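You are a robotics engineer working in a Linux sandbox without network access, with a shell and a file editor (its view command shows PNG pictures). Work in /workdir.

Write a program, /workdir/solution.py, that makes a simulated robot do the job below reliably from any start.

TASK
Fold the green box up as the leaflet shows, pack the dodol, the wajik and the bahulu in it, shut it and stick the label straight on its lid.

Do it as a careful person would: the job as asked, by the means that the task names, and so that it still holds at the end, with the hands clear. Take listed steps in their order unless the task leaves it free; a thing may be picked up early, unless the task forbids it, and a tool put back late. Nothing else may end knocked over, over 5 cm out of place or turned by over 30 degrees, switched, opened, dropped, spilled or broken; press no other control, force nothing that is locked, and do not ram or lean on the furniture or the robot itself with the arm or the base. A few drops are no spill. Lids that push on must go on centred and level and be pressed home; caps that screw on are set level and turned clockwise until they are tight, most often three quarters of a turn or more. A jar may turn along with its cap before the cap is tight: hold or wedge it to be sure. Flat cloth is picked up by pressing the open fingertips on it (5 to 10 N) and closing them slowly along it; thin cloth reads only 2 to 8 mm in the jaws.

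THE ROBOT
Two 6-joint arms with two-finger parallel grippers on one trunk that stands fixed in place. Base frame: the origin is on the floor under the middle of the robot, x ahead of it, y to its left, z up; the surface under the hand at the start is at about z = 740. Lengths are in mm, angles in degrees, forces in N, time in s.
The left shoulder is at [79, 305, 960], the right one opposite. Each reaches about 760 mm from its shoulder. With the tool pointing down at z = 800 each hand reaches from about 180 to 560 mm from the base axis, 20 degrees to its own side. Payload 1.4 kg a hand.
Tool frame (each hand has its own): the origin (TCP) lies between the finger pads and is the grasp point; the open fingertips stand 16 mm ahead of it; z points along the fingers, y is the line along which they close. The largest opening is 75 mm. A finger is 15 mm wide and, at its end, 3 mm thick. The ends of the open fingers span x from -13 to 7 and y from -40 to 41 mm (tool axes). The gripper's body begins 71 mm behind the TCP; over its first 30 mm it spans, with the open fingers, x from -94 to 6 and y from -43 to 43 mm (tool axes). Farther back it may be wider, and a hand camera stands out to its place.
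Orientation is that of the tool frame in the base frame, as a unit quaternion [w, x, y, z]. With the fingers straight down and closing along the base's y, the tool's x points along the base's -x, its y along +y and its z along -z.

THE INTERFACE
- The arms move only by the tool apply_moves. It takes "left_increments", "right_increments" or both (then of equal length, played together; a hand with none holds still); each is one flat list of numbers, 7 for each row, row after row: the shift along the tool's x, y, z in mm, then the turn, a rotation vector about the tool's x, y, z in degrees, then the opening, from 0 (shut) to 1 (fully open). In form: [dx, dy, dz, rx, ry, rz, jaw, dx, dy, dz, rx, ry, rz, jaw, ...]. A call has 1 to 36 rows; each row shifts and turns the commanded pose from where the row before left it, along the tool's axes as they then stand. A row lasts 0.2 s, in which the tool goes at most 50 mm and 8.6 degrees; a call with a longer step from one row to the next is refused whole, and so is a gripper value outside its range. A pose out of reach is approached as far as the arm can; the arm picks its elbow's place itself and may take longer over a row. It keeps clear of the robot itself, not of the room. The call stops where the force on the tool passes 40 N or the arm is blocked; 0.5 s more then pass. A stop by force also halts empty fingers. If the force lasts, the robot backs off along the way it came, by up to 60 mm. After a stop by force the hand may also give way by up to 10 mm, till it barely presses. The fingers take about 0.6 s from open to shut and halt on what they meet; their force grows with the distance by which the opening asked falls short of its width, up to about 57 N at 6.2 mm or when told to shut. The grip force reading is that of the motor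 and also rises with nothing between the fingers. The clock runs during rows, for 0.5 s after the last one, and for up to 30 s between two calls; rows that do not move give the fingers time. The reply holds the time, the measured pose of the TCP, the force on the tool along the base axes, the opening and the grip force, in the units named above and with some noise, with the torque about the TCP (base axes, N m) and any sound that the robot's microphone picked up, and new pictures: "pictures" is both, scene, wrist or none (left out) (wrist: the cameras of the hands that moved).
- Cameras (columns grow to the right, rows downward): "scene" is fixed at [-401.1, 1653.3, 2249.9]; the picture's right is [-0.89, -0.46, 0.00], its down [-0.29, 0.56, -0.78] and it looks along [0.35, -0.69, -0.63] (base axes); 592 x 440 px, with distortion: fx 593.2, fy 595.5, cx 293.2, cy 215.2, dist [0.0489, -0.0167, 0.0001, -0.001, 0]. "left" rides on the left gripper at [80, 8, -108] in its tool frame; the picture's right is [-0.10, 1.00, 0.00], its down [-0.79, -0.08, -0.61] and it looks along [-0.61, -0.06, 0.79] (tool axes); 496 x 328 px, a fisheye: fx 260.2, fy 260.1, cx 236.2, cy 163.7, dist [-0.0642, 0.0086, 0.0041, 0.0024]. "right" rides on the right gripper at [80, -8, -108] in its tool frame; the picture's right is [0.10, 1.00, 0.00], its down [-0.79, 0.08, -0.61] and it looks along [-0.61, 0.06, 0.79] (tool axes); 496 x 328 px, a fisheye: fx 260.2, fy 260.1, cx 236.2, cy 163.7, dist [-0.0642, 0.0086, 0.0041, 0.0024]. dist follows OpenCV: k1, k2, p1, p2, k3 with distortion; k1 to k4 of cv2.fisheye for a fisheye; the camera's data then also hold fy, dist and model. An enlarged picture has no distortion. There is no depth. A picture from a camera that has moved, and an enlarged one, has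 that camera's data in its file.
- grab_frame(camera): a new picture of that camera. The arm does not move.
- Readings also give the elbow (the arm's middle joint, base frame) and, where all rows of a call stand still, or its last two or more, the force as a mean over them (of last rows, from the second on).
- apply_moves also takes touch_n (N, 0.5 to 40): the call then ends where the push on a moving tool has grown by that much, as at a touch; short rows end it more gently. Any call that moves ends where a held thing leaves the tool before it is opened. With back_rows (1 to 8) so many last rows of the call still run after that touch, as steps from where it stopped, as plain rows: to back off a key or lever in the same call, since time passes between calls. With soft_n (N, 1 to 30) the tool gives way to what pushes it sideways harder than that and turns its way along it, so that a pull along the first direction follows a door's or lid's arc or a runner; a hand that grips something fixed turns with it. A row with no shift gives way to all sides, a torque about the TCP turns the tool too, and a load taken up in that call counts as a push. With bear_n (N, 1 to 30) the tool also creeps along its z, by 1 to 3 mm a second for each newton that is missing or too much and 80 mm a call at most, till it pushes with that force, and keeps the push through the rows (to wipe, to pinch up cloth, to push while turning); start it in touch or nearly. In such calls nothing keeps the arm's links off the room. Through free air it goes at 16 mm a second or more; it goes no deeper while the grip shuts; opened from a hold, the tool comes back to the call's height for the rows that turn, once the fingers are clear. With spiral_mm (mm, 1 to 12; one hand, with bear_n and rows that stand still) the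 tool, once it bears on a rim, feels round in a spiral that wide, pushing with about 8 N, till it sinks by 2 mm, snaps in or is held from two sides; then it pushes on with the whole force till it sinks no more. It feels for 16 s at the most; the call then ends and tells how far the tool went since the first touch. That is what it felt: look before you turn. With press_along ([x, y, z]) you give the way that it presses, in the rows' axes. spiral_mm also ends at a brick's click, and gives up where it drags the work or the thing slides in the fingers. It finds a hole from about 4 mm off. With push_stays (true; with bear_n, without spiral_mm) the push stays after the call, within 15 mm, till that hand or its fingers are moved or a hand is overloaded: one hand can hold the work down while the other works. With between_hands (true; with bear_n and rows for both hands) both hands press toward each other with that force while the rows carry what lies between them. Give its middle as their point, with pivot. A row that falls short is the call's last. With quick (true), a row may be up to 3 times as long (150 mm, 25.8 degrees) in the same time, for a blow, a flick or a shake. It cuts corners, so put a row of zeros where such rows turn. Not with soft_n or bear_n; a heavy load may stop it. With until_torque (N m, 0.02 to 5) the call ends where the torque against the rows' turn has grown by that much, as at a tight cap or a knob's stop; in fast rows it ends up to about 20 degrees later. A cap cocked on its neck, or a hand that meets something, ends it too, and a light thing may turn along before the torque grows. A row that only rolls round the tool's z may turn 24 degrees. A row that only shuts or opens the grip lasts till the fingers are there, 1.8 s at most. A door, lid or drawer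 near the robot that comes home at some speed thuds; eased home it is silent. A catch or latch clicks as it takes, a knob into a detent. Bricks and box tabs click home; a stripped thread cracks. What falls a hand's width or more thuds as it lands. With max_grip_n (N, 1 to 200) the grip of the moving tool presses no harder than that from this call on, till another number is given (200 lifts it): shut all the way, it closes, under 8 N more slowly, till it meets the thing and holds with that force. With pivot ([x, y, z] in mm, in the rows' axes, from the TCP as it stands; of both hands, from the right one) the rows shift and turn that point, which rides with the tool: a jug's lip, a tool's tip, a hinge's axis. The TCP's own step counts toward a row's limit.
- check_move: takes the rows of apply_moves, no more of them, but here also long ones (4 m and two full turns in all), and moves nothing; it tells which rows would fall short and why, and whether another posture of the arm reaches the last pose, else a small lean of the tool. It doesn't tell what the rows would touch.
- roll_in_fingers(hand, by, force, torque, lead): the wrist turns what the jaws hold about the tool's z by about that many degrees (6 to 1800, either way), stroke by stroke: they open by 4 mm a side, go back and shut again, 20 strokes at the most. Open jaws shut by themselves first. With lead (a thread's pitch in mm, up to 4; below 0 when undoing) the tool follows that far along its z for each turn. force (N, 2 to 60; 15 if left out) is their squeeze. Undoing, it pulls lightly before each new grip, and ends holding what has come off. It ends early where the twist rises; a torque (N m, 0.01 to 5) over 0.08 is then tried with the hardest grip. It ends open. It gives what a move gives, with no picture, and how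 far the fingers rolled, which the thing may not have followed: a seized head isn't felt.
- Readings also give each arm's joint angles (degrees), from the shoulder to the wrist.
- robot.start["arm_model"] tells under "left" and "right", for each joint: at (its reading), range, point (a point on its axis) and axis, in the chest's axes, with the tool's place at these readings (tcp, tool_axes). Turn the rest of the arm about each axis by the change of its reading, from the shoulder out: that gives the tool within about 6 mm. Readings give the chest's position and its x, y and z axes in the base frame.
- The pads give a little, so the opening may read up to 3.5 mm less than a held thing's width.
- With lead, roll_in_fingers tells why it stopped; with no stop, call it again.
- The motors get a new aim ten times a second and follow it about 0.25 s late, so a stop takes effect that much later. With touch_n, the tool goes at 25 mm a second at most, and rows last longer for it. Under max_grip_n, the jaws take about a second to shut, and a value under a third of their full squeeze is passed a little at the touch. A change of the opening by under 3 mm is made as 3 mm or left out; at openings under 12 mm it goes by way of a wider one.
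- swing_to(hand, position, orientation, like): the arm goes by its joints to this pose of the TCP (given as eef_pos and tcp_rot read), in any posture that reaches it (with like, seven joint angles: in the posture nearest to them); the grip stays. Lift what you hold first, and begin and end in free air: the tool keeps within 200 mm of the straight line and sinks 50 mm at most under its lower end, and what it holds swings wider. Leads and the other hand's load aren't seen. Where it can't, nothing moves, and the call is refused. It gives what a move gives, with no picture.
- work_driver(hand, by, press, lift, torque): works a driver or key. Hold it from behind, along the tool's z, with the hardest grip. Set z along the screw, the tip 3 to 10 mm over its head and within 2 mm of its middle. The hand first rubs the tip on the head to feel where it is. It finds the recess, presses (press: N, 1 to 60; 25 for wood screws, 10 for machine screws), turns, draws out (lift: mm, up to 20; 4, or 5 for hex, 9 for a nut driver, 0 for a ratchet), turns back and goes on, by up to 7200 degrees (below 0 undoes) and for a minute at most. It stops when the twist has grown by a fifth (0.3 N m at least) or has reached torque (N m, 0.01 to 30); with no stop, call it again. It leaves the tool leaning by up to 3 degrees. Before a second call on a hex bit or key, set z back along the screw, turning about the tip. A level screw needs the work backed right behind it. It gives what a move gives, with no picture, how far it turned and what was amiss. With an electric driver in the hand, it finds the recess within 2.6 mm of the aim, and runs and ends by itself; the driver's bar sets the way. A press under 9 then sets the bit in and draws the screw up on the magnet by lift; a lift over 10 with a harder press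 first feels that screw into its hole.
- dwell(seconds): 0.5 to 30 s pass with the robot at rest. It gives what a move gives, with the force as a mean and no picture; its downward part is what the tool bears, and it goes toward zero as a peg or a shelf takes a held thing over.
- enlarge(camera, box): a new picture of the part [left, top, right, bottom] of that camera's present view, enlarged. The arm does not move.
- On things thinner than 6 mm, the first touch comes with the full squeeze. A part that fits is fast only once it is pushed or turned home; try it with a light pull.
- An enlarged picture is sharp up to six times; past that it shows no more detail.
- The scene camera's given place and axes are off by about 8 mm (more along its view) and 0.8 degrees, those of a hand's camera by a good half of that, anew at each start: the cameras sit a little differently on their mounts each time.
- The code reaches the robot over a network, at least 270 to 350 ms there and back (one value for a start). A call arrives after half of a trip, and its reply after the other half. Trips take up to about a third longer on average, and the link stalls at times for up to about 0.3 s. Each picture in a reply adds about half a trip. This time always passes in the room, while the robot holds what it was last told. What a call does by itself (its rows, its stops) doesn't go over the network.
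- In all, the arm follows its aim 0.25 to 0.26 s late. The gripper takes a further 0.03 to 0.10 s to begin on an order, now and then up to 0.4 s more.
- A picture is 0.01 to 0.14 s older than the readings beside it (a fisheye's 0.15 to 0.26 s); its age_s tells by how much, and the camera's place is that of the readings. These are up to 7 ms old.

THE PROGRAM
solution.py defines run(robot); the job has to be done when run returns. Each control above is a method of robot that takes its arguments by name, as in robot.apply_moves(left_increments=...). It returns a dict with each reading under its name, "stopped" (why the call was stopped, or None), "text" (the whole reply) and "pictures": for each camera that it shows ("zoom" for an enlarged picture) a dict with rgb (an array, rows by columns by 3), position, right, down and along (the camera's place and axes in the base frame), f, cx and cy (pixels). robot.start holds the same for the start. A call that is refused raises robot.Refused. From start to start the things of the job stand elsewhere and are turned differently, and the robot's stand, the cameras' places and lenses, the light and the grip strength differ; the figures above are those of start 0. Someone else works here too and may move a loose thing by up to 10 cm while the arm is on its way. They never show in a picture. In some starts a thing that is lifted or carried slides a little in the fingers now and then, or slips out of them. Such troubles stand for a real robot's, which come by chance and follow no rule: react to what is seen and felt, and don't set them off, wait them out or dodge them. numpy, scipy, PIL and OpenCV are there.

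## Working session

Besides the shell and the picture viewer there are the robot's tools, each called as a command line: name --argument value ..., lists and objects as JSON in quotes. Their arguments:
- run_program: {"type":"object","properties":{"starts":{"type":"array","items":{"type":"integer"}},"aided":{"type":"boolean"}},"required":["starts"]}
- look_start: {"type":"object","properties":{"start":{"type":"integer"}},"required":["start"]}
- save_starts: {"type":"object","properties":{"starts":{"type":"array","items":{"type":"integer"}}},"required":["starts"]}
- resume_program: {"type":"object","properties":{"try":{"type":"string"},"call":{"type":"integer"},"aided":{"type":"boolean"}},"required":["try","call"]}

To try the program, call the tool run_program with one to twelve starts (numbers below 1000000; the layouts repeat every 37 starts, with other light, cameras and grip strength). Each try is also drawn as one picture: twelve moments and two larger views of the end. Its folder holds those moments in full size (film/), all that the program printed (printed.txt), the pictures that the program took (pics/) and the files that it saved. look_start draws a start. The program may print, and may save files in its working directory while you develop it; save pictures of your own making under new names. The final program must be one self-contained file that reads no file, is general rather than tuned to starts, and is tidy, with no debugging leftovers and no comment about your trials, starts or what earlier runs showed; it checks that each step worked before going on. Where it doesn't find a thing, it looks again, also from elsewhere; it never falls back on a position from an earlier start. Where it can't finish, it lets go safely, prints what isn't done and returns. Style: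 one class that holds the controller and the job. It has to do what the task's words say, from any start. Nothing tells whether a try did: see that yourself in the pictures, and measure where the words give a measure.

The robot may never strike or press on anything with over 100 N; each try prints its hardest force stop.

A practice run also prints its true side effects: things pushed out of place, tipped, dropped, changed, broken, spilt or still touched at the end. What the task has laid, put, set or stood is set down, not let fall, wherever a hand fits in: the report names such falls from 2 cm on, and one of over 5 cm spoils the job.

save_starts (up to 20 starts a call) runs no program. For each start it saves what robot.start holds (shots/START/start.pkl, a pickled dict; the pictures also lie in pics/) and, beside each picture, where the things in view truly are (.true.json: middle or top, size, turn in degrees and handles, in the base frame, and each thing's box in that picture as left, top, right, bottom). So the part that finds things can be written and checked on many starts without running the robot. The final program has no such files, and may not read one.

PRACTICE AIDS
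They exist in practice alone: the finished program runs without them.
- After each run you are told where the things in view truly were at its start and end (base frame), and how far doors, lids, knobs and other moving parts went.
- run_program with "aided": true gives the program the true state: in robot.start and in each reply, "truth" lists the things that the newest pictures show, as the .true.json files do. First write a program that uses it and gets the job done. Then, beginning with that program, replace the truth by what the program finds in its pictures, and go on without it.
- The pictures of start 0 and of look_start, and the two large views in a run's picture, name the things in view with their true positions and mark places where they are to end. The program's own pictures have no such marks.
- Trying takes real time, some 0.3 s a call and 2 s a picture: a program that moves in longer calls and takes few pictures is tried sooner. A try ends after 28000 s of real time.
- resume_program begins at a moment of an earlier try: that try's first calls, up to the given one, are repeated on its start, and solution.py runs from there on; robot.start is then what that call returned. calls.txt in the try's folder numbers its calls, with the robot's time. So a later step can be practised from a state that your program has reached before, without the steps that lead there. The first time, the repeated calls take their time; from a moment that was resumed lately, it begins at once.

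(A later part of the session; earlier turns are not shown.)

```bash
cd /workdir; ls; wc -l src/*.py; cat mk.sh; cat src/01_const.py
```

```text
an1.py
an10.py
an11.py
an12.py
an2.py
an20.py
an21.py
an22.py
an23.py
an24.py
an25.py
an26.py
an27.py
an28.py
an29.py
an3.py
an30.py
an31.py
an32.py
an4.py
an40.py
an5.py
an6.py
an7.py
an8.py
an9.py
an9.txt
bgdry.sh
blk.py
cal9.pkl
ck.sh
ckl.py
cl.sh
diag.py
dr.sh
dry.py
e1.py
e10.py
e11.py
e2.py
e3.py
e4.py
e5.py
e50.py
e51.py
e52.py
e53.py
e6.py
e7.py
e8.py
e9.py
ed.py
ex
feas.py
lay.py
lib0.py
lib1.py
m1.py
m2.py
m3.py
m4.py
m5.py
m6.py
m6b.py
m7.py
m8.py
many.sh
maps.py
maps2.py
mk.sh
mont.py
pics
pst.py
runs
sh.sh
shl.sh
shots
sim
sm.sh
smoke.py
solution.py
sq.sh
src
src_027
src_040
src_042
src_044
src_old026
src_pre_e2
st.sh
start0
stat.py
t1.py
t2.py
t3.py
t4.py
t5.py
t50.py
t6.py
t7.py
t8.py
tl.sh
v
vis0.py
vw.py
why.py
   158 src/00_head.py
   121 src/01_const.py
   303 src/10_arm.py
   168 src/15_room.py
   457 src/20_vision.py
   173 src/25_things.py
   314 src/30_plan.py
   498 src/40_fold.py
   482 src/50_pack.py
    61 src/60_work.py
     4 src/99_run.py
  2739 total
#!/bin/bash
# mk.sh [experiment]: builds solution.py
cd /workdir
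if [ -z "$1" ]; then cat src/*.py > solution.py; elif [ $1 = x2 ]; then cat src/[0-8]*.py ex/dev.py ex/x2.py ex/res.py > solution.py; else cat src/[0-8]*.py ex/dev.py ex/x2.py ex/res.py ex/$1.py > solution.py; fi
python3 -m pyflakes solution.py 2>/dev/null; python3 -c "import ast;ast.parse(open('solution.py').read())"


# The blank, lying flat. Each panel: its parent, the way in which it extends from its crease,
# the crease's distance from the middle along that way, and its outline from crease end to crease end.
HALF_CARD = 1.5
FLOOR_X, FLOOR_Y, WALL = 98.3, 54.1, 63.1
EAR = [(95, 57), (143, 58), (147, 62), (147, 100), (122, 114), (95, 115.2)]
MIDDLE_PANELS = {
    "front": ("floor", -Y, 54.1, [(-97, -54.1), (-97, -117.3), (-11, -117.3), (-7.5, -109.5), (0, -106.5),
                                  (7.5, -109.5), (11, -117.3), (97, -117.3), (97, -54.1)]),
    "back": ("floor", Y, 54.1, [(97, 54.1), (97, 117.2), (-97, 117.2), (-97, 54.1)]),
    "lid": ("back", Y, 117.2, [(88, 117.2), (88, 221.8), (-88, 221.8), (-88, 117.2)]),
    "tuck": ("lid", Y, 221.8, [(83.5, 221.8), (83.5, 262), (81, 271), (75, 277), (67, 280), (-67, 280),
                               (-75, 277), (-81, 271), (-83.5, 262), (-83.5, 221.8)]),
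}
SIDE_PANELS = {
    "front ear": ("front", 95, [(x, -y) for x, y in EAR[::-1]]),
    "back ear": ("back", 95, EAR),
    "outer": ("floor", 98.3, [(98.3, -55.5), (161.3, -55.5), (161.3, 55.5), (98.3, 55.5)]),
    "top": ("outer", 161.3, [(161.3, -53.5), (168.1, -53.5), (168.1, 53.5), (161.3, 53.5)]),
    "inner": ("top", 168.1, [(168.1, -51.5), (232, -49), (232, 49), (168.1, 51.5)]),
    "wing": ("lid", 87, [(87, 118), (100, 123), (115, 132), (130, 146), (143.5, 165), (143.5, 197), (87, 216.8)]),
}
SLOT = [(89, 17), (89, 39.5), (94, 39.5), (94, 17), (89, 17)]

# The sweets in the order of packing, with the hues of their wrappers (0 is red, 1 yellow), and the things' sizes.
SWEETS = {"dodol": (0.15, 0.55), "wajik": (0.55, 1.0), "bahulu": (-0.3, 0.15)}
SWEET, FEEDER, LABEL = np.array([46.0, 85, 18]), np.array([118.0, 120, 75]), np.array([60.0, 80])

# The left gripper's outline as its camera sees it when it is open, from the fingertips.
GRIPPER_OUTLINE = [
    [(6.5, -62, -75), (7.4, -61.1, -71.3), (7.4, -55.1, -56.6), (7.1, -47.6, -38), (6.7, -44.4, -28.9),
     (6, -40.2, -1.3), (6, -37.5, -1.3), (-7.3, -37.5, -1.6), (-37.1, -37.5, -44.1), (-48.4, -37.5, -60.8)],
    [(-36.4, 37.5, -47.6), (-8.8, 37.5, -3.4), (6, 37.5, -1.3), (6, 40.2, -1.3), (7.2, 44.4, -29.9),
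     (7.6, 49.8, -44), (7.1, 59.8, -67), (6.4, 60.6, -80.6)],
    [(2.3, -17.9, -88.6), (2.3, -1, -88.6)],
    [(8.4, 3.1, -81.7), (8.5, 21, -81.7)],
]

PALM = np.array([8.4, 0, -81.7])

# For each joint: how far its motor and its gear give (degrees per N m), and its dead band from friction.
SOFTNESS = 1 / np.radians([80, 80, 80, 10, 10, 10])
GIVE = np.array([0.1, 0.03, 0.04, 0.25, 0.55, 0.4])
DEAD_BAND = np.array([0.22, 0.9, 0.62, 0.63, 0.48, 0.5])
# How far the fingertips are told beyond what they press on at most, lest the robot take the arm for blocked.
USUAL_LAG, LONGEST_LAG, SHOVE_LAG = 108.0, 128.0, 190.0
# What is learnt about an arm: joint offsets, pose of its base, pose of its camera, give under load.
ARM_MEAN = np.r_[np.zeros(18), 0, 0, -0.1, 0.6, 0.9, 0]
ARM_SPREAD = np.r_[np.full(6, 3.0), 1, 1, 1, 15, 15, 8, 0.4, 0.4, 0.4, 4, 4, 6, 0.01, 0.2, 0.3, 0.5, 0.5, 0.5]
LOOK_NOISE = np.r_[np.full(3, 0.15), np.full(3, 0.7)]
PLATE = (np.array([-150, -600, 801]), np.array([151, 600, 864]))

# A crease: its stiffness and that of the lid's (N mm per degree and mm of length), the share of a bend that stays,
# the bend that springs back whole, and the time in which that part sets too while the bend is held.
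CREASE, LID_CREASE, SET_SHARE, YIELD, CREEP = 0.013, 0.048, 0.6, 15.0, 10.0
# Flaps that are lifted off the table: their length, and where along the crease they can be taken.
FLAPS = {"front": (63.2, (-72, -45, 45, 72)), "lid": (104.6, (-60, 0, 60)), "tuck": (58.2, (-48, 0, 48)),
         **{f"{h} inner": (60.0, (0,)) for h in HANDS}, **{f"{h} wing": (56.5, (181 * SIDE[h],)) for h in HANDS}}
HOLD, PINCH_HOLD, LEVER_PRESS, PINCH_PRESS, SWEET_GRIP, TWIST = 15.0, 7.0, 19.0, 3.8, 4.0, 450.0
FLAP_TIME, WALL_TIME, TUCK_TIME, WING_PEAK, LID_BOW, LID_PRESS, WEDGE_LEVER = 14, 18, 24, 153, 30, 22.0, 45.0
# Pressing a rolled wall home: where along it the palm bears, the steady force and the brief one, and the jaws' openings.
RIDGE_SPOT, RIDGE_PRESS, SHOVE, LOOSE, SNUG = -36.0, 27.0, 37.0, 14.5, 9.8
# Grips on a sweet: how far the hand leans along it, and how far from its middle it is taken.
GRIP_LEANS, GRIP_OFFSETS = (0, 14, -14, 24, -24, 31, -31, 42, -42, 55, -55), (0, 8, -8, 15, -15, 26, -26)
# How wide the fingers open between two sweets to make room for the third.
ROOM = 53.0
# How far from the label's middle the fingertips hold it and how far it follows them as they leave; the middle of the shut lid's top.
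LABEL_GRIP, LABEL_DRAG, LID = 23.0, 3.0, np.array([0, 1.8, WALL + 2 * HALF_CARD])


class Snag(Exception):
    """A step that did not go as planned."""


def to(goal=None, **more):
    """A waypoint: goal (pose of the fingertips), force, at (where it acts), jaw, step, rows, angles (of the box)."""
    return dict(more, goal=goal)


def aimed(along, x):
    """The turn of a hand with its fingers along a way and its camera toward x."""
    along = unit(along)
    x = unit(x - along * dot(along, np.asarray(x, float))[..., None])
    return np.stack(np.broadcast_arrays(x, np.cross(along, x), along), -1)


def placed(turn, place, at=(0, 0, 0)):
    """The pose with this turn that puts the hand's point `at` on a place."""
    return pose(turn, place) @ shift(-np.asarray(at, float))


def choices(*lists):
    """All the combinations of some values, as one array for each list."""
    return [v.ravel() for v in np.meshgrid(*(np.asarray(v) for v in lists), indexing="ij")]


def uprights(tilts=(14, 28)):
    """Turns of a hand that points more or less down, and their tilts."""
    tilt, way, roll = choices((0, *tilts), range(0, 360, 45), range(0, 360, 45))
    tilt, way, roll = (v[(tilt > 0) | (way == 0)] for v in (tilt, way, roll))
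    return spin(np.c_[cos(way), sin(way), 0 * way], tilt) @ spin(Z, roll) @ spin(Y, 180), tilt


def drag(force):
    """The level part of a force on the box, less the friction that its downward part makes."""
    level = force * (1, 1, 0)
    return level * np.clip(1 + 0.3 * force[..., 2] / (norm(level) + 0.01), 0, 1)[..., None]


def block(place, size):
    return place, size * (-0.5, -0.5, 0), size * (0.5, 0.5, 1)


def box_distance(points, low, high):
    gap = np.maximum(low - points, points - high)
    return norm(np.maximum(gap, 0)) + np.minimum(gap.max(-1), 0)


class Packer:
    """The controller of the two arms, and the job."""
```

```bash
cd /workdir; cat src/50_pack.py
```

```text
    # ---------------------------------------------------------------- packing

    @staticmethod
    def sweet_grips():
        """The poses of a hand on a sweet, and their costs."""
        lean, offset = choices(GRIP_LEANS, GRIP_OFFSETS)
        return placed(spin(Z, 90) @ spin(Y, 180 + lean), np.c_[0 * lean, offset, 3 + 0 * lean],
                      np.c_[-6.3 * np.sign(lean), 0 * lean, 0 * lean]), abs(lean) / 4 + abs(offset) / 3

    def sweet_step(self, title, name, places, costs, jaws, grips=None):
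        """A hand comes down to a sweet at one of some places (box frame), changes its opening and goes up again."""
        poses, grip_costs = self.sweet_grips()
        k, grip = choices(range(len(places)), range(len(poses)) if grips is None else grips)
        goals = places[k] @ poses[grip]
        lifts = ((0, -36, 92), (0, -4, 72), (0, -2, 24)) if title == "put" else ((0, 0, 55), (0, 0, 24))
        ways = [to(shift(lift) @ goals, step=20) for lift in lifts]
        step = self.step(f"{title} the {name}", self.put, costs[k] + grip_costs[grip], (name, *self.packed),
                         above=[dict(ways[0], jaw=jaws[0])], near=ways[1:], down=[to(goals, step=8)],
                         jaw=[to(jaw=jaws[1], rows=2)], up=[dict(way) for way in ways[::-1]])
        step.grips, step.name, step.places, step.down = grip, name, places[k], goals
        return step

    def takes(self, name, grips=None, askew=False):
        """The jobs that take a sweet off the table, the best first. Askew, the fingers turn it as they close."""
        yaw, roll = choices((0, 16, -16, 32, -32), (0, 9, -9)) if askew else np.zeros((2, 1))
        turns = pose(spin(Z, yaw) @ spin(Y, roll), np.outer(abs(roll) / 2.6, Z))
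        places = inv(self.box) @ self.things[name][1] @ np.vstack([turns, pose(spin(Z, 180)) @ turns])
        step = self.sweet_step("take", name, places, np.tile(abs(yaw) / 2 + abs(roll), 2), (OPEN if askew else 68, SWEET[0]), grips)
        jobs = [job for h in HANDS for job in self.variants(step, h, self.box, self.margins.get(step.title, 0), 60)]
        return sorted(jobs, key=lambda job: job.cost)

    def take(self, job):
        """Takes a sweet with a light grip, after a last look at it from above."""
        h, name = job.hand, job.step.name
        planned = self.things[name][1]
        self.approach(job)
        view = self.shoot(h)
        seen = view.found.get(name)
        if seen is None and self.sweet_at(view, name, carry(planned, np.outer((-34, -27, 27, 34), Y) + SWEET * Z)).sum() > 1:
            seen = planned
        if seen is None or norm(seen[:3, 3] - planned[:3, 3]) > 20:
            raise Snag(f"the {name} is not where it was")
        turn = wrap(2 * (heading(seen) - heading(planned))) / 2
        job.place = planar(*seen[:2, 3], heading(planned) + turn) @ inv(planned) @ self.box
        for phase in ("near", "down"):
            self.play(job, phase)
            self.settle(h)
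        self.arms[h].load = 40
        self.play(job, "jaw", max_grip_n=SWEET_GRIP)
        self.await_jaws(h)
        self.note(name, None)
        self.check_grip(h, name)
        self.play(job, "up")
        self.check_grip(h, name)

    def nudge_step(self, name, side, end):
        """Shut fingers push a sweet's long side, in the middle or at one end, to where it is easier to take."""
        place, shoulder = self.things[name][1], self.arms["left"].points[0]
        shares = np.array([0, 0.25, 0.5, 0.75, 1])
        moves = swing(-17 * end * Y, Z, 60 * side * end * shares) if end else shift(np.outer(shares, -70 * side * X))
        start, after = (carry(inv(place @ move), shoulder)[:2] for move in moves[[0, -1]])
        turns, tilts = uprights((20, 36, 50, 58))
        turns = spin(Z, np.degrees(np.arctan2(start[1], start[0]))) @ turns
        balls, radii = carry(pose(turns, 8 * Z), self.fingers[:, :3]), self.fingers[:, 3]
        out = SWEET[0] / 2 + np.where(balls[..., 2] - radii < SWEET[2], radii - side * balls[..., 0], 0).max(1).clip(max=13)
        goals = inv(self.box) @ place @ pose(turns, carry(moves, np.c_[side * out, 29 * end + 0 * out, 8 + 0 * out]))
        clear = shift((inv(self.box) @ place)[:3, 0] * side * 7) @ goals[0]
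        costs = tilts / 12 + out / 8 + max(norm(after) - 560, 260 - norm(after), 0) / 2 + abs(unit(after)[0]) * (8 if norm(after) < 625 else -12)
        step = self.step("push the " + name, self.nudge, costs, (name,), above=[to(shift(0, 0, 40) @ clear, jaw=0)], near=[to(clear, step=12)],
                         push=[to(goal, step=9) for goal in goals], leave=[to(shift(0, 0, 50) @ goals[-1])])
        step.name, step.aim = name, place @ moves[-1]
        return step if norm(after) < max(norm(start), 610) else None

    def free_sweet(self, name):
        """Pushes a sweet that can't be taken as it lies, or moves the box away from it."""
        steps = [self.nudge_step(name, side, end) for side in (1, -1) for end in (1, 0, -1)]
        jobs = [self.arrange(step, self.box) for step in steps if step]
        if any(jobs):
            return self.nudge(min(filter(None, jobs), key=lambda job: job.step.costs[job.hand][job.index]))
        self.obstacles[name] = block(self.things[name][1], np.array([170, 170, 200]))
        self.advance([(0, self.spread_step(0))], move=True)

    def nudge(self, job):
        self.approach(job)
        self.play(job, "near", max_grip_n=200)
        self.settle(job.hand)
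        self.play(job, "push")
        self.note(job.step.name, job.step.aim)
        self.play(job, "leave")

    def check_grip(self, h, name):
        if not SWEET[0] - 8 < self.width(h) < SWEET[0] + 5:
            self.arms[h].load = 0
            raise Snag(f"the {name} is not in the fingers")

    def sweet_at(self, view, name, points):
        """Whether a view shows a sweet's wrapper at each of some points."""
        return sample(np.float32(self.wrappers(view)[name]), project(view.camera, carry(inv(self.eye(view)), points)), 0) > 0.5

    def slipped(self, job, view):
        """How far the sweet has slid along itself in the fingers, from where its nearer end is seen."""
        h, step = job.hand, job.step
        sweet = self.where(h) @ inv(step.down[job.index]) @ step.places[job.index]
        way = np.sign(carry(inv(sweet), self.eye(view)[:3, 3])[1])
        offs = np.arange(-18.0, 19)
        height = SWEET[2] * (abs(carry(inv(sweet), self.eye(view)[:3, 3])[1]) < SWEET[1] / 2)
        seen = self.sweet_at(view, step.name, carry(sweet, np.outer(way * (SWEET[1] / 2 + offs), Y) + height * Z))
        return sweet[:3, 1] * way * (offs[seen].max() + 0.5 if seen.any() else 0)

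    def put(self, job):
        """Sets down the sweet that a hand carries."""
        h, a = job.hand, self.arms[job.hand]
        self.begin(job)
        self.check_grip(h, job.step.name)
        job.place = shift(-self.slipped(job, self.shoot(h)) * (1, 1, 0)) @ job.place
        self.play(job, "near")
        self.settle(h)
        self.check_grip(h, job.step.name)
        self.play(job, "down")
        self.move({h: to(force=-1.5 * Z, rows=2)})
        self.note(job.step.name, job.place @ job.step.places[job.index] @ shift(0, 0, -job.step.places[job.index, 2, 3]))
        a.load = 0
        self.play(job, "jaw")
        self.play(job, "up")

    def put_step(self, name, places, costs, takes=None):
        """The step that sets a sweet down at one of some places: with any grip, or with those by which it can be taken."""
        grips = takes and sorted({job.step.grips[job.index] for job in takes})
        step = self.sweet_step("put", name, np.vstack([places, places @ pose(spin(Z, 180))]), np.tile(costs, 2), (SWEET[0], SWEET[0] + 7), grips)
        for h in HANDS if takes else ():
            step.gaps[h][~np.isin(step.grips, [job.step.grips[job.index] for job in takes if job.hand == h])] = -1
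        return step

    def free_spots(self, grips):
        """Poses (box frame) on the free table at which the left hand can take a sweet with one of some grips, and their costs."""
        x, y, yaw = choices(np.arange(self.table_edge + 80, 540, 40), range(100, 520, 40), range(0, 360, 24))
        places = planar(x, y, yaw)
        blocks = [*self.obstacles.values(), *self.box_slabs().values(), block(self.box, np.array([200, 110, 3]))]
        room = np.min([box_distance(carry(inv(frame), places[:, :3, 3] + 30 * Z), low - 200 * Z, high) for frame, low, high in blocks], 0)
        q, spare = self.motor_angles("left", places[:, None] @ self.sweet_grips()[0][grips])
        k = np.flatnonzero((room > 55) & (spare.max(1) > 8))
        k = k[self.room(self.body("left", q[k, spare[k].argmax(1)], OPEN)) > 8]
        costs = self.random.uniform(0, 8, len(k)) - np.minimum(room[k], 130) / 4 - np.minimum(spare[k].max(1), 20) / 2
        best = np.argsort(costs)[:24]
        return inv(self.box) @ places[k[best]], costs[best]

    def shift_sweet(self, take, put, grips):
        """Takes a sweet and sets it down. If that fails with it still held, sets it down on the table."""
        try:
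            self.take(take)
            put.step.run(put)
        except Snag as snag:
            if self.arms[take.hand].load:
                with suppress(Snag):
                    self.check_grip(take.hand, take.step.name)
            self.recover(snag)
            self.inspect(take.hand, {})
            for step in (put.step, self.put_step(take.step.name, *self.free_spots(grips), [take])) * 2:
                step.gaps[take.hand][step.grips != take.step.grips[take.index]], step.gaps[OTHER[take.hand]][:] = -1, -1
                job = self.arms[take.hand].load and self.arrange(step, self.box)
                with suppress(Snag):
                    job and self.put(job)

    def spread_step(self, x):
        """Shut fingers go down between the sweets and open, to make room for one more in the middle."""
        y, flip, lean = choices((4, -4, -12), (1, -1), (0, 14, -14, 24, -24, 32, -32))
        goals = placed(spin(Z, 90 * flip) @ spin(Y, 180 + lean), np.c_[0 * y, y, 8 + 0 * y], np.c_[-6.3 * np.sign(lean), 0 * y, 0 * y])
        return self.step("make room", self.play_all, abs(lean) / 4 + abs(y - 4), tuple(SWEETS), above=[to(shift(x, -24, 80) @ goals, jaw=OPEN)],
                         near=[to(jaw=0, rows=3), to(shift(x, -4, 60) @ goals), to(shift(x, 0, 22) @ goals, step=25)],
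                         down=[to(shift(x, 0, 0) @ goals, step=8)],
                         spread=[to(shift(x * (ROOM - jaw) / ROOM, 0, 0) @ goals, jaw=jaw, rows=2) for jaw in (20, 32, 44, ROOM)],
                         leave=[to(jaw=40, rows=2), to(shift(0, -4, 60) @ goals), to(shift(0, -24, 80) @ goals)])

    def play_all(self, job):
        self.begin(job)
        for phase in list(job.step.phases)[1:]:
            self.play(job, phase, max_grip_n=200)
            if phase == "near":
                self.settle(job.hand)

    def pack(self, name):
        """One try at bringing a sweet into the box, or a step toward it. Tells whether it was there already."""
        if name in self.packed:
            return True
        if self.packed:
            self.view_inside()
        xs = np.arange(-34.0, 35)
        ends = [carry(spot, np.outer((-42, 0, 42), Y))[:, 0] for other, spot in self.packed.items() if other != name]
        room = np.min([abs(xs[:, None] - end).min(1) - SWEET[0] / 2 for end in ends] or [99 - xs], 0)
        x, room = xs[room.argmax()], room.max()
        if 6 < room < (27.5, 26, 0)[min(self.failures.get("make room", 0), 2)]:
            self.advance([(0, self.spread_step(x))])
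            return False
        self.seek(name)
        if name in self.packed:
            return False
        slot = planar(x, 2, 0, 2 * HALF_CARD + SWEET[2] * (room < 26))[None]
        step = self.put_step(name, slot, np.zeros(1))
        grips = np.unique(step.grips[step.gaps["left"] >= min(step.gaps["left"].max(), 1)])
        takes = self.takes(name, grips)
        step = takes and self.put_step(name, slot, np.zeros(1), takes)
        put = step and self.arrange(step, self.box)
        if takes and not put:
            self.advance([(0, step)], move=True)
            return False
        if not put:
            takes = self.takes(name) or self.takes(name, askew=True)
            put = takes and self.arrange(self.put_step(name, *self.free_spots(grips), takes[:12]), self.box)
        if not put:
            self.free_sweet(name)
            return False
        take = next(job for job in takes if job.hand == put.hand and job.step.grips[job.index] == put.step.grips[put.index])
        self.shift_sweet(take, put, grips)
        self.seek(name)
        return False

    # ---------------------------------------------------------------- shutting

    def wing_step(self, name, yaw):
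        """One finger sweeps a wing of the upright lid round and squeezes it toward the lid, which the other finger backs.

        The other hand steadies the lid by its tuck.
        """
        panel, rest, lid = self.panels[name], self.angles[name], self.folded()["lid"]
        flip, lean = choices((1, -1), (40, 30, 48, 55, 20))
        x, costs = panel.axis * flip[:, None], abs(lean - 40) / 5
        lean = lean * np.where(x[:, 1] > 0.5, -1, 1)
        turns = spin(panel.axis, -yaw) @ aimed(-panel.way * cos(lean[:, None]) + x * sin(lean[:, None]), x)
        peak = WING_PEAK
        after = self.set_by(rest, peak, FLAP_TIME)

        def at(a, share=1.0, clear=0, back=0, radius=44, **more):
            frame, wide = self.folded({name: a})[name], max(a, 90)
            jaw = radius * max(sin(wide) / cos(yaw), sin(wide + yaw)) + 3 + (peak - wide) / 10
            tip = np.c_[-6.3 * np.sign(lean), np.sign(turns[:, 2, 1]) * (jaw / 2 + 2.7 * max(cos(a), 0)), 0 * flip]
            point = carry(frame, (panel.hinge + radius * panel.way) * (1, 0, 0) + 178 * Y - clear * Z)
            force = frame[:3, 2] * (1, a < 100, 1) * share * self.moment(name, a if share == 1 else peak) / radius
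            return to(placed(lid[:3, :3] @ turns, point, tip) @ shift(0, 0, -back), jaw=jaw, at=tip, force=force, angles={name: a}, **more)

        angles = [a for a in (15, 30, 45, 60, 75, 90, 105, 120, 134) if rest + 6 < a < peak - 6]
        step = self.step(
            f"bend {name} at {yaw}", self.push, costs, (name, "lid"), True,
            above=[at(rest, 0, 15, 65)], over=[at(rest, 0, 15)] + [at(a, rows=1 + (a > 100)) for a in (rest, *angles, peak)],
            leave=[at(after + (peak - after) * t, t, radius=38 - 6 * t, rows=3) for t in (0.72, 0.35, 0)]
            + [at(after - 6, 0, 8, radius=38), at(after - 6, 0, 8, 60)])
        step.holds, step.after, step.disturbs = dict(over=FLAP_TIME), {name: after}, ["lid", "tuck"]
        ways, _, costs = self.pinch_ways("tuck", (10, -10, 35, -35, 58, -58), (0, 14, -14, 28, -28, 42, -42, 55, -55), self.angles["tuck"], 38, True)
        step.holders, step.hold = self.step("hold", None, costs, ("tuck",), above=ways[:1], on=[dict(ways[1], angles={name: 125})]), 1.0
        return step

    def tuck_step(self, peak):
        """A hand pinches the tuck of the upright lid and turns it over, pressing the box to the table through the lid."""
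        rests = {name: self.angles[name] for name in ("lid", "tuck")}
        start, lid = max(rests["tuck"], 0), max(rests["lid"] - 5, 0)
        ways, grip, costs = self.pinch_ways("tuck", (0, 30, -30, 52, -52, 66, -66), (0, 20, -20, 38, -38, 48, -48, 56, -56, 64, -64, 72, -72, 80, -80), start, 26)
        rest = self.set_by(start, peak, TUCK_TIME)

        def at(a):
            return self.linked("tuck", grip, {"lid": lid, "tuck": a}, rests, PINCH_PRESS)

        step = self.step("fold the tuck", self.fold, costs, ("tuck", "lid"), above=ways[:1], pinch=ways[1:],
                         over=[at(a) for a in np.linspace(start, peak, 9)[1:]], back=[at(a) for a in np.linspace(peak, rest + 8, 4)[1:]],
                         leave=self.letting_go("tuck", grip, {"lid": lid, "tuck": rest + 8}))
        step.seconds, step.after, step.disturbs = TUCK_TIME, {"tuck": rest}, ["lid"]
        return step

    def shut_step(self, heel, bent=140):
        """The front finger pushes the tuck down till the jaws hold tuck and lid as a wedge. The hand swings the wedge over
        till the tuck's end is behind the front wall and lets the tuck go, and the rear finger pushes the lid home.

        The hand pushes downward all the while, since a push along the lid's way would slide the box.
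        """
        spot, flip, lean = choices((0, 24, -24, 48, -48), (1, -1), (0, 14, -14, 28, -28))
        x, costs = X * flip[:, None], abs(lean) / 4 + abs(spot) / 8
        upright = aimed(-Z * cos(lean[:, None]) + x * sin(lean[:, None]), x)
        start, rest, corner = self.angles["lid"], self.angles["tuck"], self.panels["tuck"].hinge * Y
        first, second = (np.interp(start, (0, 10, 40), (more, more + 10, 44)) for more in (14, 22))
        caught = max(rest + 12, 100)

        def at(angles, tilt, point, finger, jaw, force, **more):
            tip = np.c_[-6.3 * np.sign(lean), finger * np.sign(upright[:, 1, 1]) * jaw / 2, 0 * lean]
            return to(placed(spin(X, tilt) @ upright, point + X * spot[:, None], tip), jaw=jaw, at=tip, force=force, angles=angles, **more)

        def on_tuck(lid, tuck, clear=0, up=0, press=1.0, **more):
            angles = {"lid": lid, "tuck": tuck}
            frames = self.folded(angles)
            front, rear, normal = carry(frames["tuck"], corner + 41 * Y), carry(frames["lid"], corner - heel * Y), frames["lid"][:3, 2]
            tilt = np.clip(np.degrees(np.arctan2(*(rear - front)[:0:-1])), max(lid - 42, -14), 36)
            jaw = (rear - front) @ normal / (spin(X, tilt) @ Y @ normal) + clear
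            push = frames["tuck"][:3, 2] * self.moment("tuck", tuck) / 41 if clear else -Z * press * self.moment("lid", lid) / WEDGE_LEVER
            return at(angles, tilt, front + up * Z, -1, min(jaw, OPEN), push, **more)

        def on_lid(lid, press, tilt=0, jaw=OPEN, up=0, **more):
            point = carry(self.folded({"lid": lid})["lid"], corner - heel * Y)
            return at({"lid": lid, "tuck": 90 + (90 - lid) * 0.7}, tilt, point + up * Z, 1, jaw, -Z * press, **more)

        def home(press):
            stages = (73, 1.5, 27, 38), (75, 2, 14, 46), (78, 3, 3, 55), (82, 4, 0, 64), (88, 5, 0, OPEN), (90, 5, 0, OPEN)
            return [on_lid(lid, press * self.moment("lid", lid) / (104 - heel) + more, tilt, jaw, rows=3) for lid, more, tilt, jaw in stages]

        above = on_tuck(start, rest, OPEN, 55)
        step = self.step(
            "shut the lid", self.shut, costs, ("lid", "tuck"), above=[above], near=[on_tuck(start, rest, OPEN, 12)],
            over=[on_tuck(start + (first - start) * t ** 0.6, rest + (caught - rest) * t, 12 - 9 * t, rows=2) for t in (0, 0.25, 0.5, 0.75, 1)],
            wedge=[on_tuck(first + (second - first) * t, caught + (bent - caught) * t, press=t, rows=2) for t in (0.25, 0.5, 0.75, 1)],
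            down=[on_tuck(lid, bent, rows=2) for lid in np.linspace(second, 72, 9)[1:]],
            home=home(1), press=[on_lid(90, LID_PRESS, rows=4)], leave=[on_lid(90, 0, rows=4), on_lid(90, 0, up=70)],
            away=[dict(above, angles={"lid": 45})])
        step.harder = [([on_tuck(72, bent, press=press, rows=4)], home(press)) for press in (1.4, 1.8)]
        step.back = [on_tuck(lid, bent, press=0, rows=2) for lid in (60, 50, 42)] + [on_tuck(40, 90, 12, rows=5), on_tuck(40, 90, OPEN, 60)]
        step.after, step.disturbs, tuck = {"lid": 90}, ["tuck"], self.set_by(rest, bent, 6)
        step.mishaps = [{"lid": lid, "tuck": tuck if lid < 60 else 90 + (90 - lid) * 0.7} for lid in (15, 30, 42, 54, 66, 78)]
        return step

    def shut(self, job):
        h = job.hand

        def short():
            return self.where(h)[2, 3] - self.arms[h].goal[2, 3]

        self.begin(job)
        for phase in ("near", "over", "wedge", "down"):
            self.play(job, phase, max_grip_n=200)
            if phase != "wedge":
                self.settle(h)
        home = "home"
        for harder, firmer in job.step.harder:
            if short() > 4:
                home = firmer
                self.play(job, harder)
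                self.wait(CREEP / 2)
        if short() > 8:
            return self.play(job, job.step.back)
        self.play(job, home)
        if short() < 3:
            self.angles.update(tuck=90, back=91)
            self.play(job, "press")
            self.wait(FLAP_TIME)
        self.play(job, "leave")
        self.play(job, "away")

    def press_step(self, title, points, force):
        """Shut fingertips press straight down on some points, one after the other."""
        turns, tilts = uprights()
        ways = []
        for point in points:
            ways += [to(pose(turns, point + 14 * Z), force=0 * Z, rows=2), to(pose(turns, point), force=-2 * Z, rows=2),
                     to(force=-force * Z, rows=2), to(rows=2), to(pose(turns, point + 14 * Z), force=0 * Z, rows=3)]
        return self.step(title, self.play_all, tilts / 3, tuple(self.panels), above=[to(pose(turns, points[0] + 70 * Z), jaw=OPEN)],
                         near=[to(jaw=0, rows=3), to(pose(turns, points[0] + 15 * Z))], press=ways,
                         leave=[to(pose(turns, points[-1] + 70 * Z))])

    def shut_lid(self):
        """One try at shutting the lid, at a place where it can then be labelled. Tells whether it was shut already."""
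        a = self.angles
        if a["lid"] > 86:
            return True
        steps = []
        if a["lid"] < 20:
            steps = [(abs(yaw) / 10, self.wing_step(side + " wing", yaw)) for side in HANDS if a[side + " wing"] < 82 for yaw in (0, 18, -18)]
            steps = steps or [(rank, self.tuck_step(peak)) for rank, peak in ((0, 102), (1, 95)) if a["tuck"] < 48]
        if a["lid"] > 64 and not self.failures.get("press the lid home"):
            steps = [(0, self.press_step("press the lid home", [LID - 40 * Y + x * X for x in (0, 55, -55)], 15))]
            steps[0][1].after = {"lid": 90}
        if not steps:
            lay = self.lay_step(dict.fromkeys(self.peels(), 0))
            steps = [(abs(heel - 46), self.shut_step(heel)) for heel in (46, 50, 42)]
            for _, step in steps:
                step.needs = [lay] * (self.slack < 12)
            self.failures.pop("press the lid home", 0)
        self.advance(steps)
        return False

    # ---------------------------------------------------------------- labelling

    @staticmethod
    def label_grips(places):
        """Poses of a hand that holds the end of a label at some places; their slopes, kinds of hold, and costs."""
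        flips, leans = choices((1, -1), (0, 18, -18, 33, -33, -48, -62))
        k, slope, kind = choices(range(len(places)), (45, 35, 55, 65, 76), range(len(flips)))
        turns = aimed(Y * cos(slope[:, None]) - Z * sin(slope[:, None]), X * flips[kind, None]) @ spin(Y, leans[kind])
        return places[k], pose(turns, -LABEL_GRIP * Y), slope, kind, abs(slope - 42) / 1.5 + abs(leans[kind]) / 3.5

    def peel_step(self, draw):
        """A hand pinches the end of the label that stands out from the feeder, and takes the label off, drawing it back by a share."""
        places, grips, _, kinds, costs = self.label_grips((inv(self.box) @ self.things["label"][1])[None])
        step = self.step("peel the label", self.peel, costs, ("label", "feeder"),
                         above=[to(places @ grips @ shift(0, 0, -48 - 12 * draw), jaw=44)], near=[to(places @ grips @ shift(0, 0, -25))],
                         on=[to(places @ grips)], pinch=[to(jaw=22, rows=2), to(places @ grips @ shift(0, 0, -1), jaw=0, rows=4)],
                         off=[to(places @ shift(0, -back * draw, up) @ grips, step=6) for back, up in ((6, 8), (18, 30), (30, 85))])
        step.kinds = kinds
        return step

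    def peels(self):
        """The best job that takes the label, for each hand and each kind of hold."""
        for share, draw in zip(*choices((1, 0), (1, 0, -0.6))):
            step = self.peel_step(draw)
            margin = share * self.margins.get(step.title, 0)
            jobs = {(h, step.kinds[job.index]): job for h in HANDS for job in self.variants(step, h, self.box, margin, 72)[::-1]}
            if jobs:
                return jobs
        return {}

    def peel(self, job):
        h = job.hand
        self.approach(job)
        for phase in ("near", "on"):
            self.play(job, phase)
            self.settle(h)
        self.play(job, "pinch", max_grip_n=200)
        self.play(job, "off")
        self.arms[h].load, self.label_hold = 40, (h, job.step.kinds[job.index])

    def lay_step(self, holds):
        """The label's free end is set on the lid and the rest lowered after it; the other hand holds it while the fingers leave.

        holds: the hands and kinds of hold to choose from, with their costs.
        """
        places, grips, slopes, kinds, costs = self.label_grips(planar(*LID[:2], np.array([0, 180]), LID[2]))
        free = LABEL[1] / 2 + LABEL_GRIP

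        def at(angle, up=0, back=0, jaw=0, **more):
            lifts = np.c_[0 * slopes, LABEL_DRAG + free * (1 - cos(angle)) - back + jaw / 2 * sin(slopes),
                          free * sin(angle) + up + (3 + jaw / 2) * cos(slopes)]
            return to(places @ shift(lifts) @ grips, jaw=jaw, **more)

        step = self.step("lay the label", self.lay, costs, tuple(self.panels), True,
                         above=[at(slopes, 40, angles={"lid": 90, "tuck": 90})], near=[at(slopes, 12)],
                         down=[at(slopes * share, step=6) for share in (1, 0.75, 0.5, 0.25, 0)] + [to(force=-2 * Z, rows=2)],
                         leave=[at(0 * slopes, 1, 0, 20, force=0 * Z, rows=3), at(0 * slopes, 3, 34, 20, step=5), at(0 * slopes, 60, 50, 20)])
        step.spots, step.hold = [LID + (x, y, 0) for x in (0, 16, -16) for y in (-32, -22, 22, 32)], 7.0
        step.held_from = -4
        for h in HANDS:
            extra = np.array([holds.get((h, kind), np.inf) for kind in kinds])
            step.gaps[h][np.isinf(extra)], step.costs[h] = -1, step.costs[h] + extra.clip(max=0)
        step.kinds = kinds
        return step

    def lay_job(self, holds):
        """The best way to lay a label that is held in one of some ways: with the other hand's help, or else without."""
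        step = self.lay_step(holds)
        for step.held in True, False:
            job = self.arrange(step, self.box)
            if job:
                return job
        raise Snag("the label can't be brought to the lid")

    def lay(self, job):
        self.begin(job)
        self.play(job, "near")
        self.settle(job.hand)
        self.arms[job.hand].load = 0
        self.play(job, "down")
        if job.holder:
            with suppress(Snag):
                self.hold(job)
        self.play(job, "leave")
        self.end(job)

    def label_on_lid(self):
        """Looks at the shut box from above. Returns the label's pose in the box frame, if it lies on the lid."""
        for h in "right", "left", "right":
            view = self.view_of(h, self.box @ shift(LID), np.array([150, 100, 0]), (200, 270))
            if view and self.look(h, view):
                place = self.spot_label(view, carry(self.box, LID), 45, True)
                return None if place is None else inv(self.box) @ place
        raise Snag("the lid can't be seen")

    def stick_label(self):
        """One try at taking the label to the lid, or at rubbing it on once it lies there. Tells whether that is done."""
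        if not any(a.load for a in self.arms.values()):
            place = self.label_on_lid()
            if place is not None:
                spots = carry(place, [(x, y, 0) for x, y in ((0, 0), (-19, 29), (19, 29), (19, 0), (19, -29), (-19, -29), (-19, 0))])
                return self.advance([(0, self.press_step("press the label on", spots, 7))])
            self.seek_label()
            peels = self.peels()
            lay = self.lay_job({hold: job.cost for hold, job in peels.items()})
            self.peel(peels[lay.hand, lay.step.kinds[lay.index]])
        self.lay(self.lay_job({self.label_hold: 0}))
        return False
```

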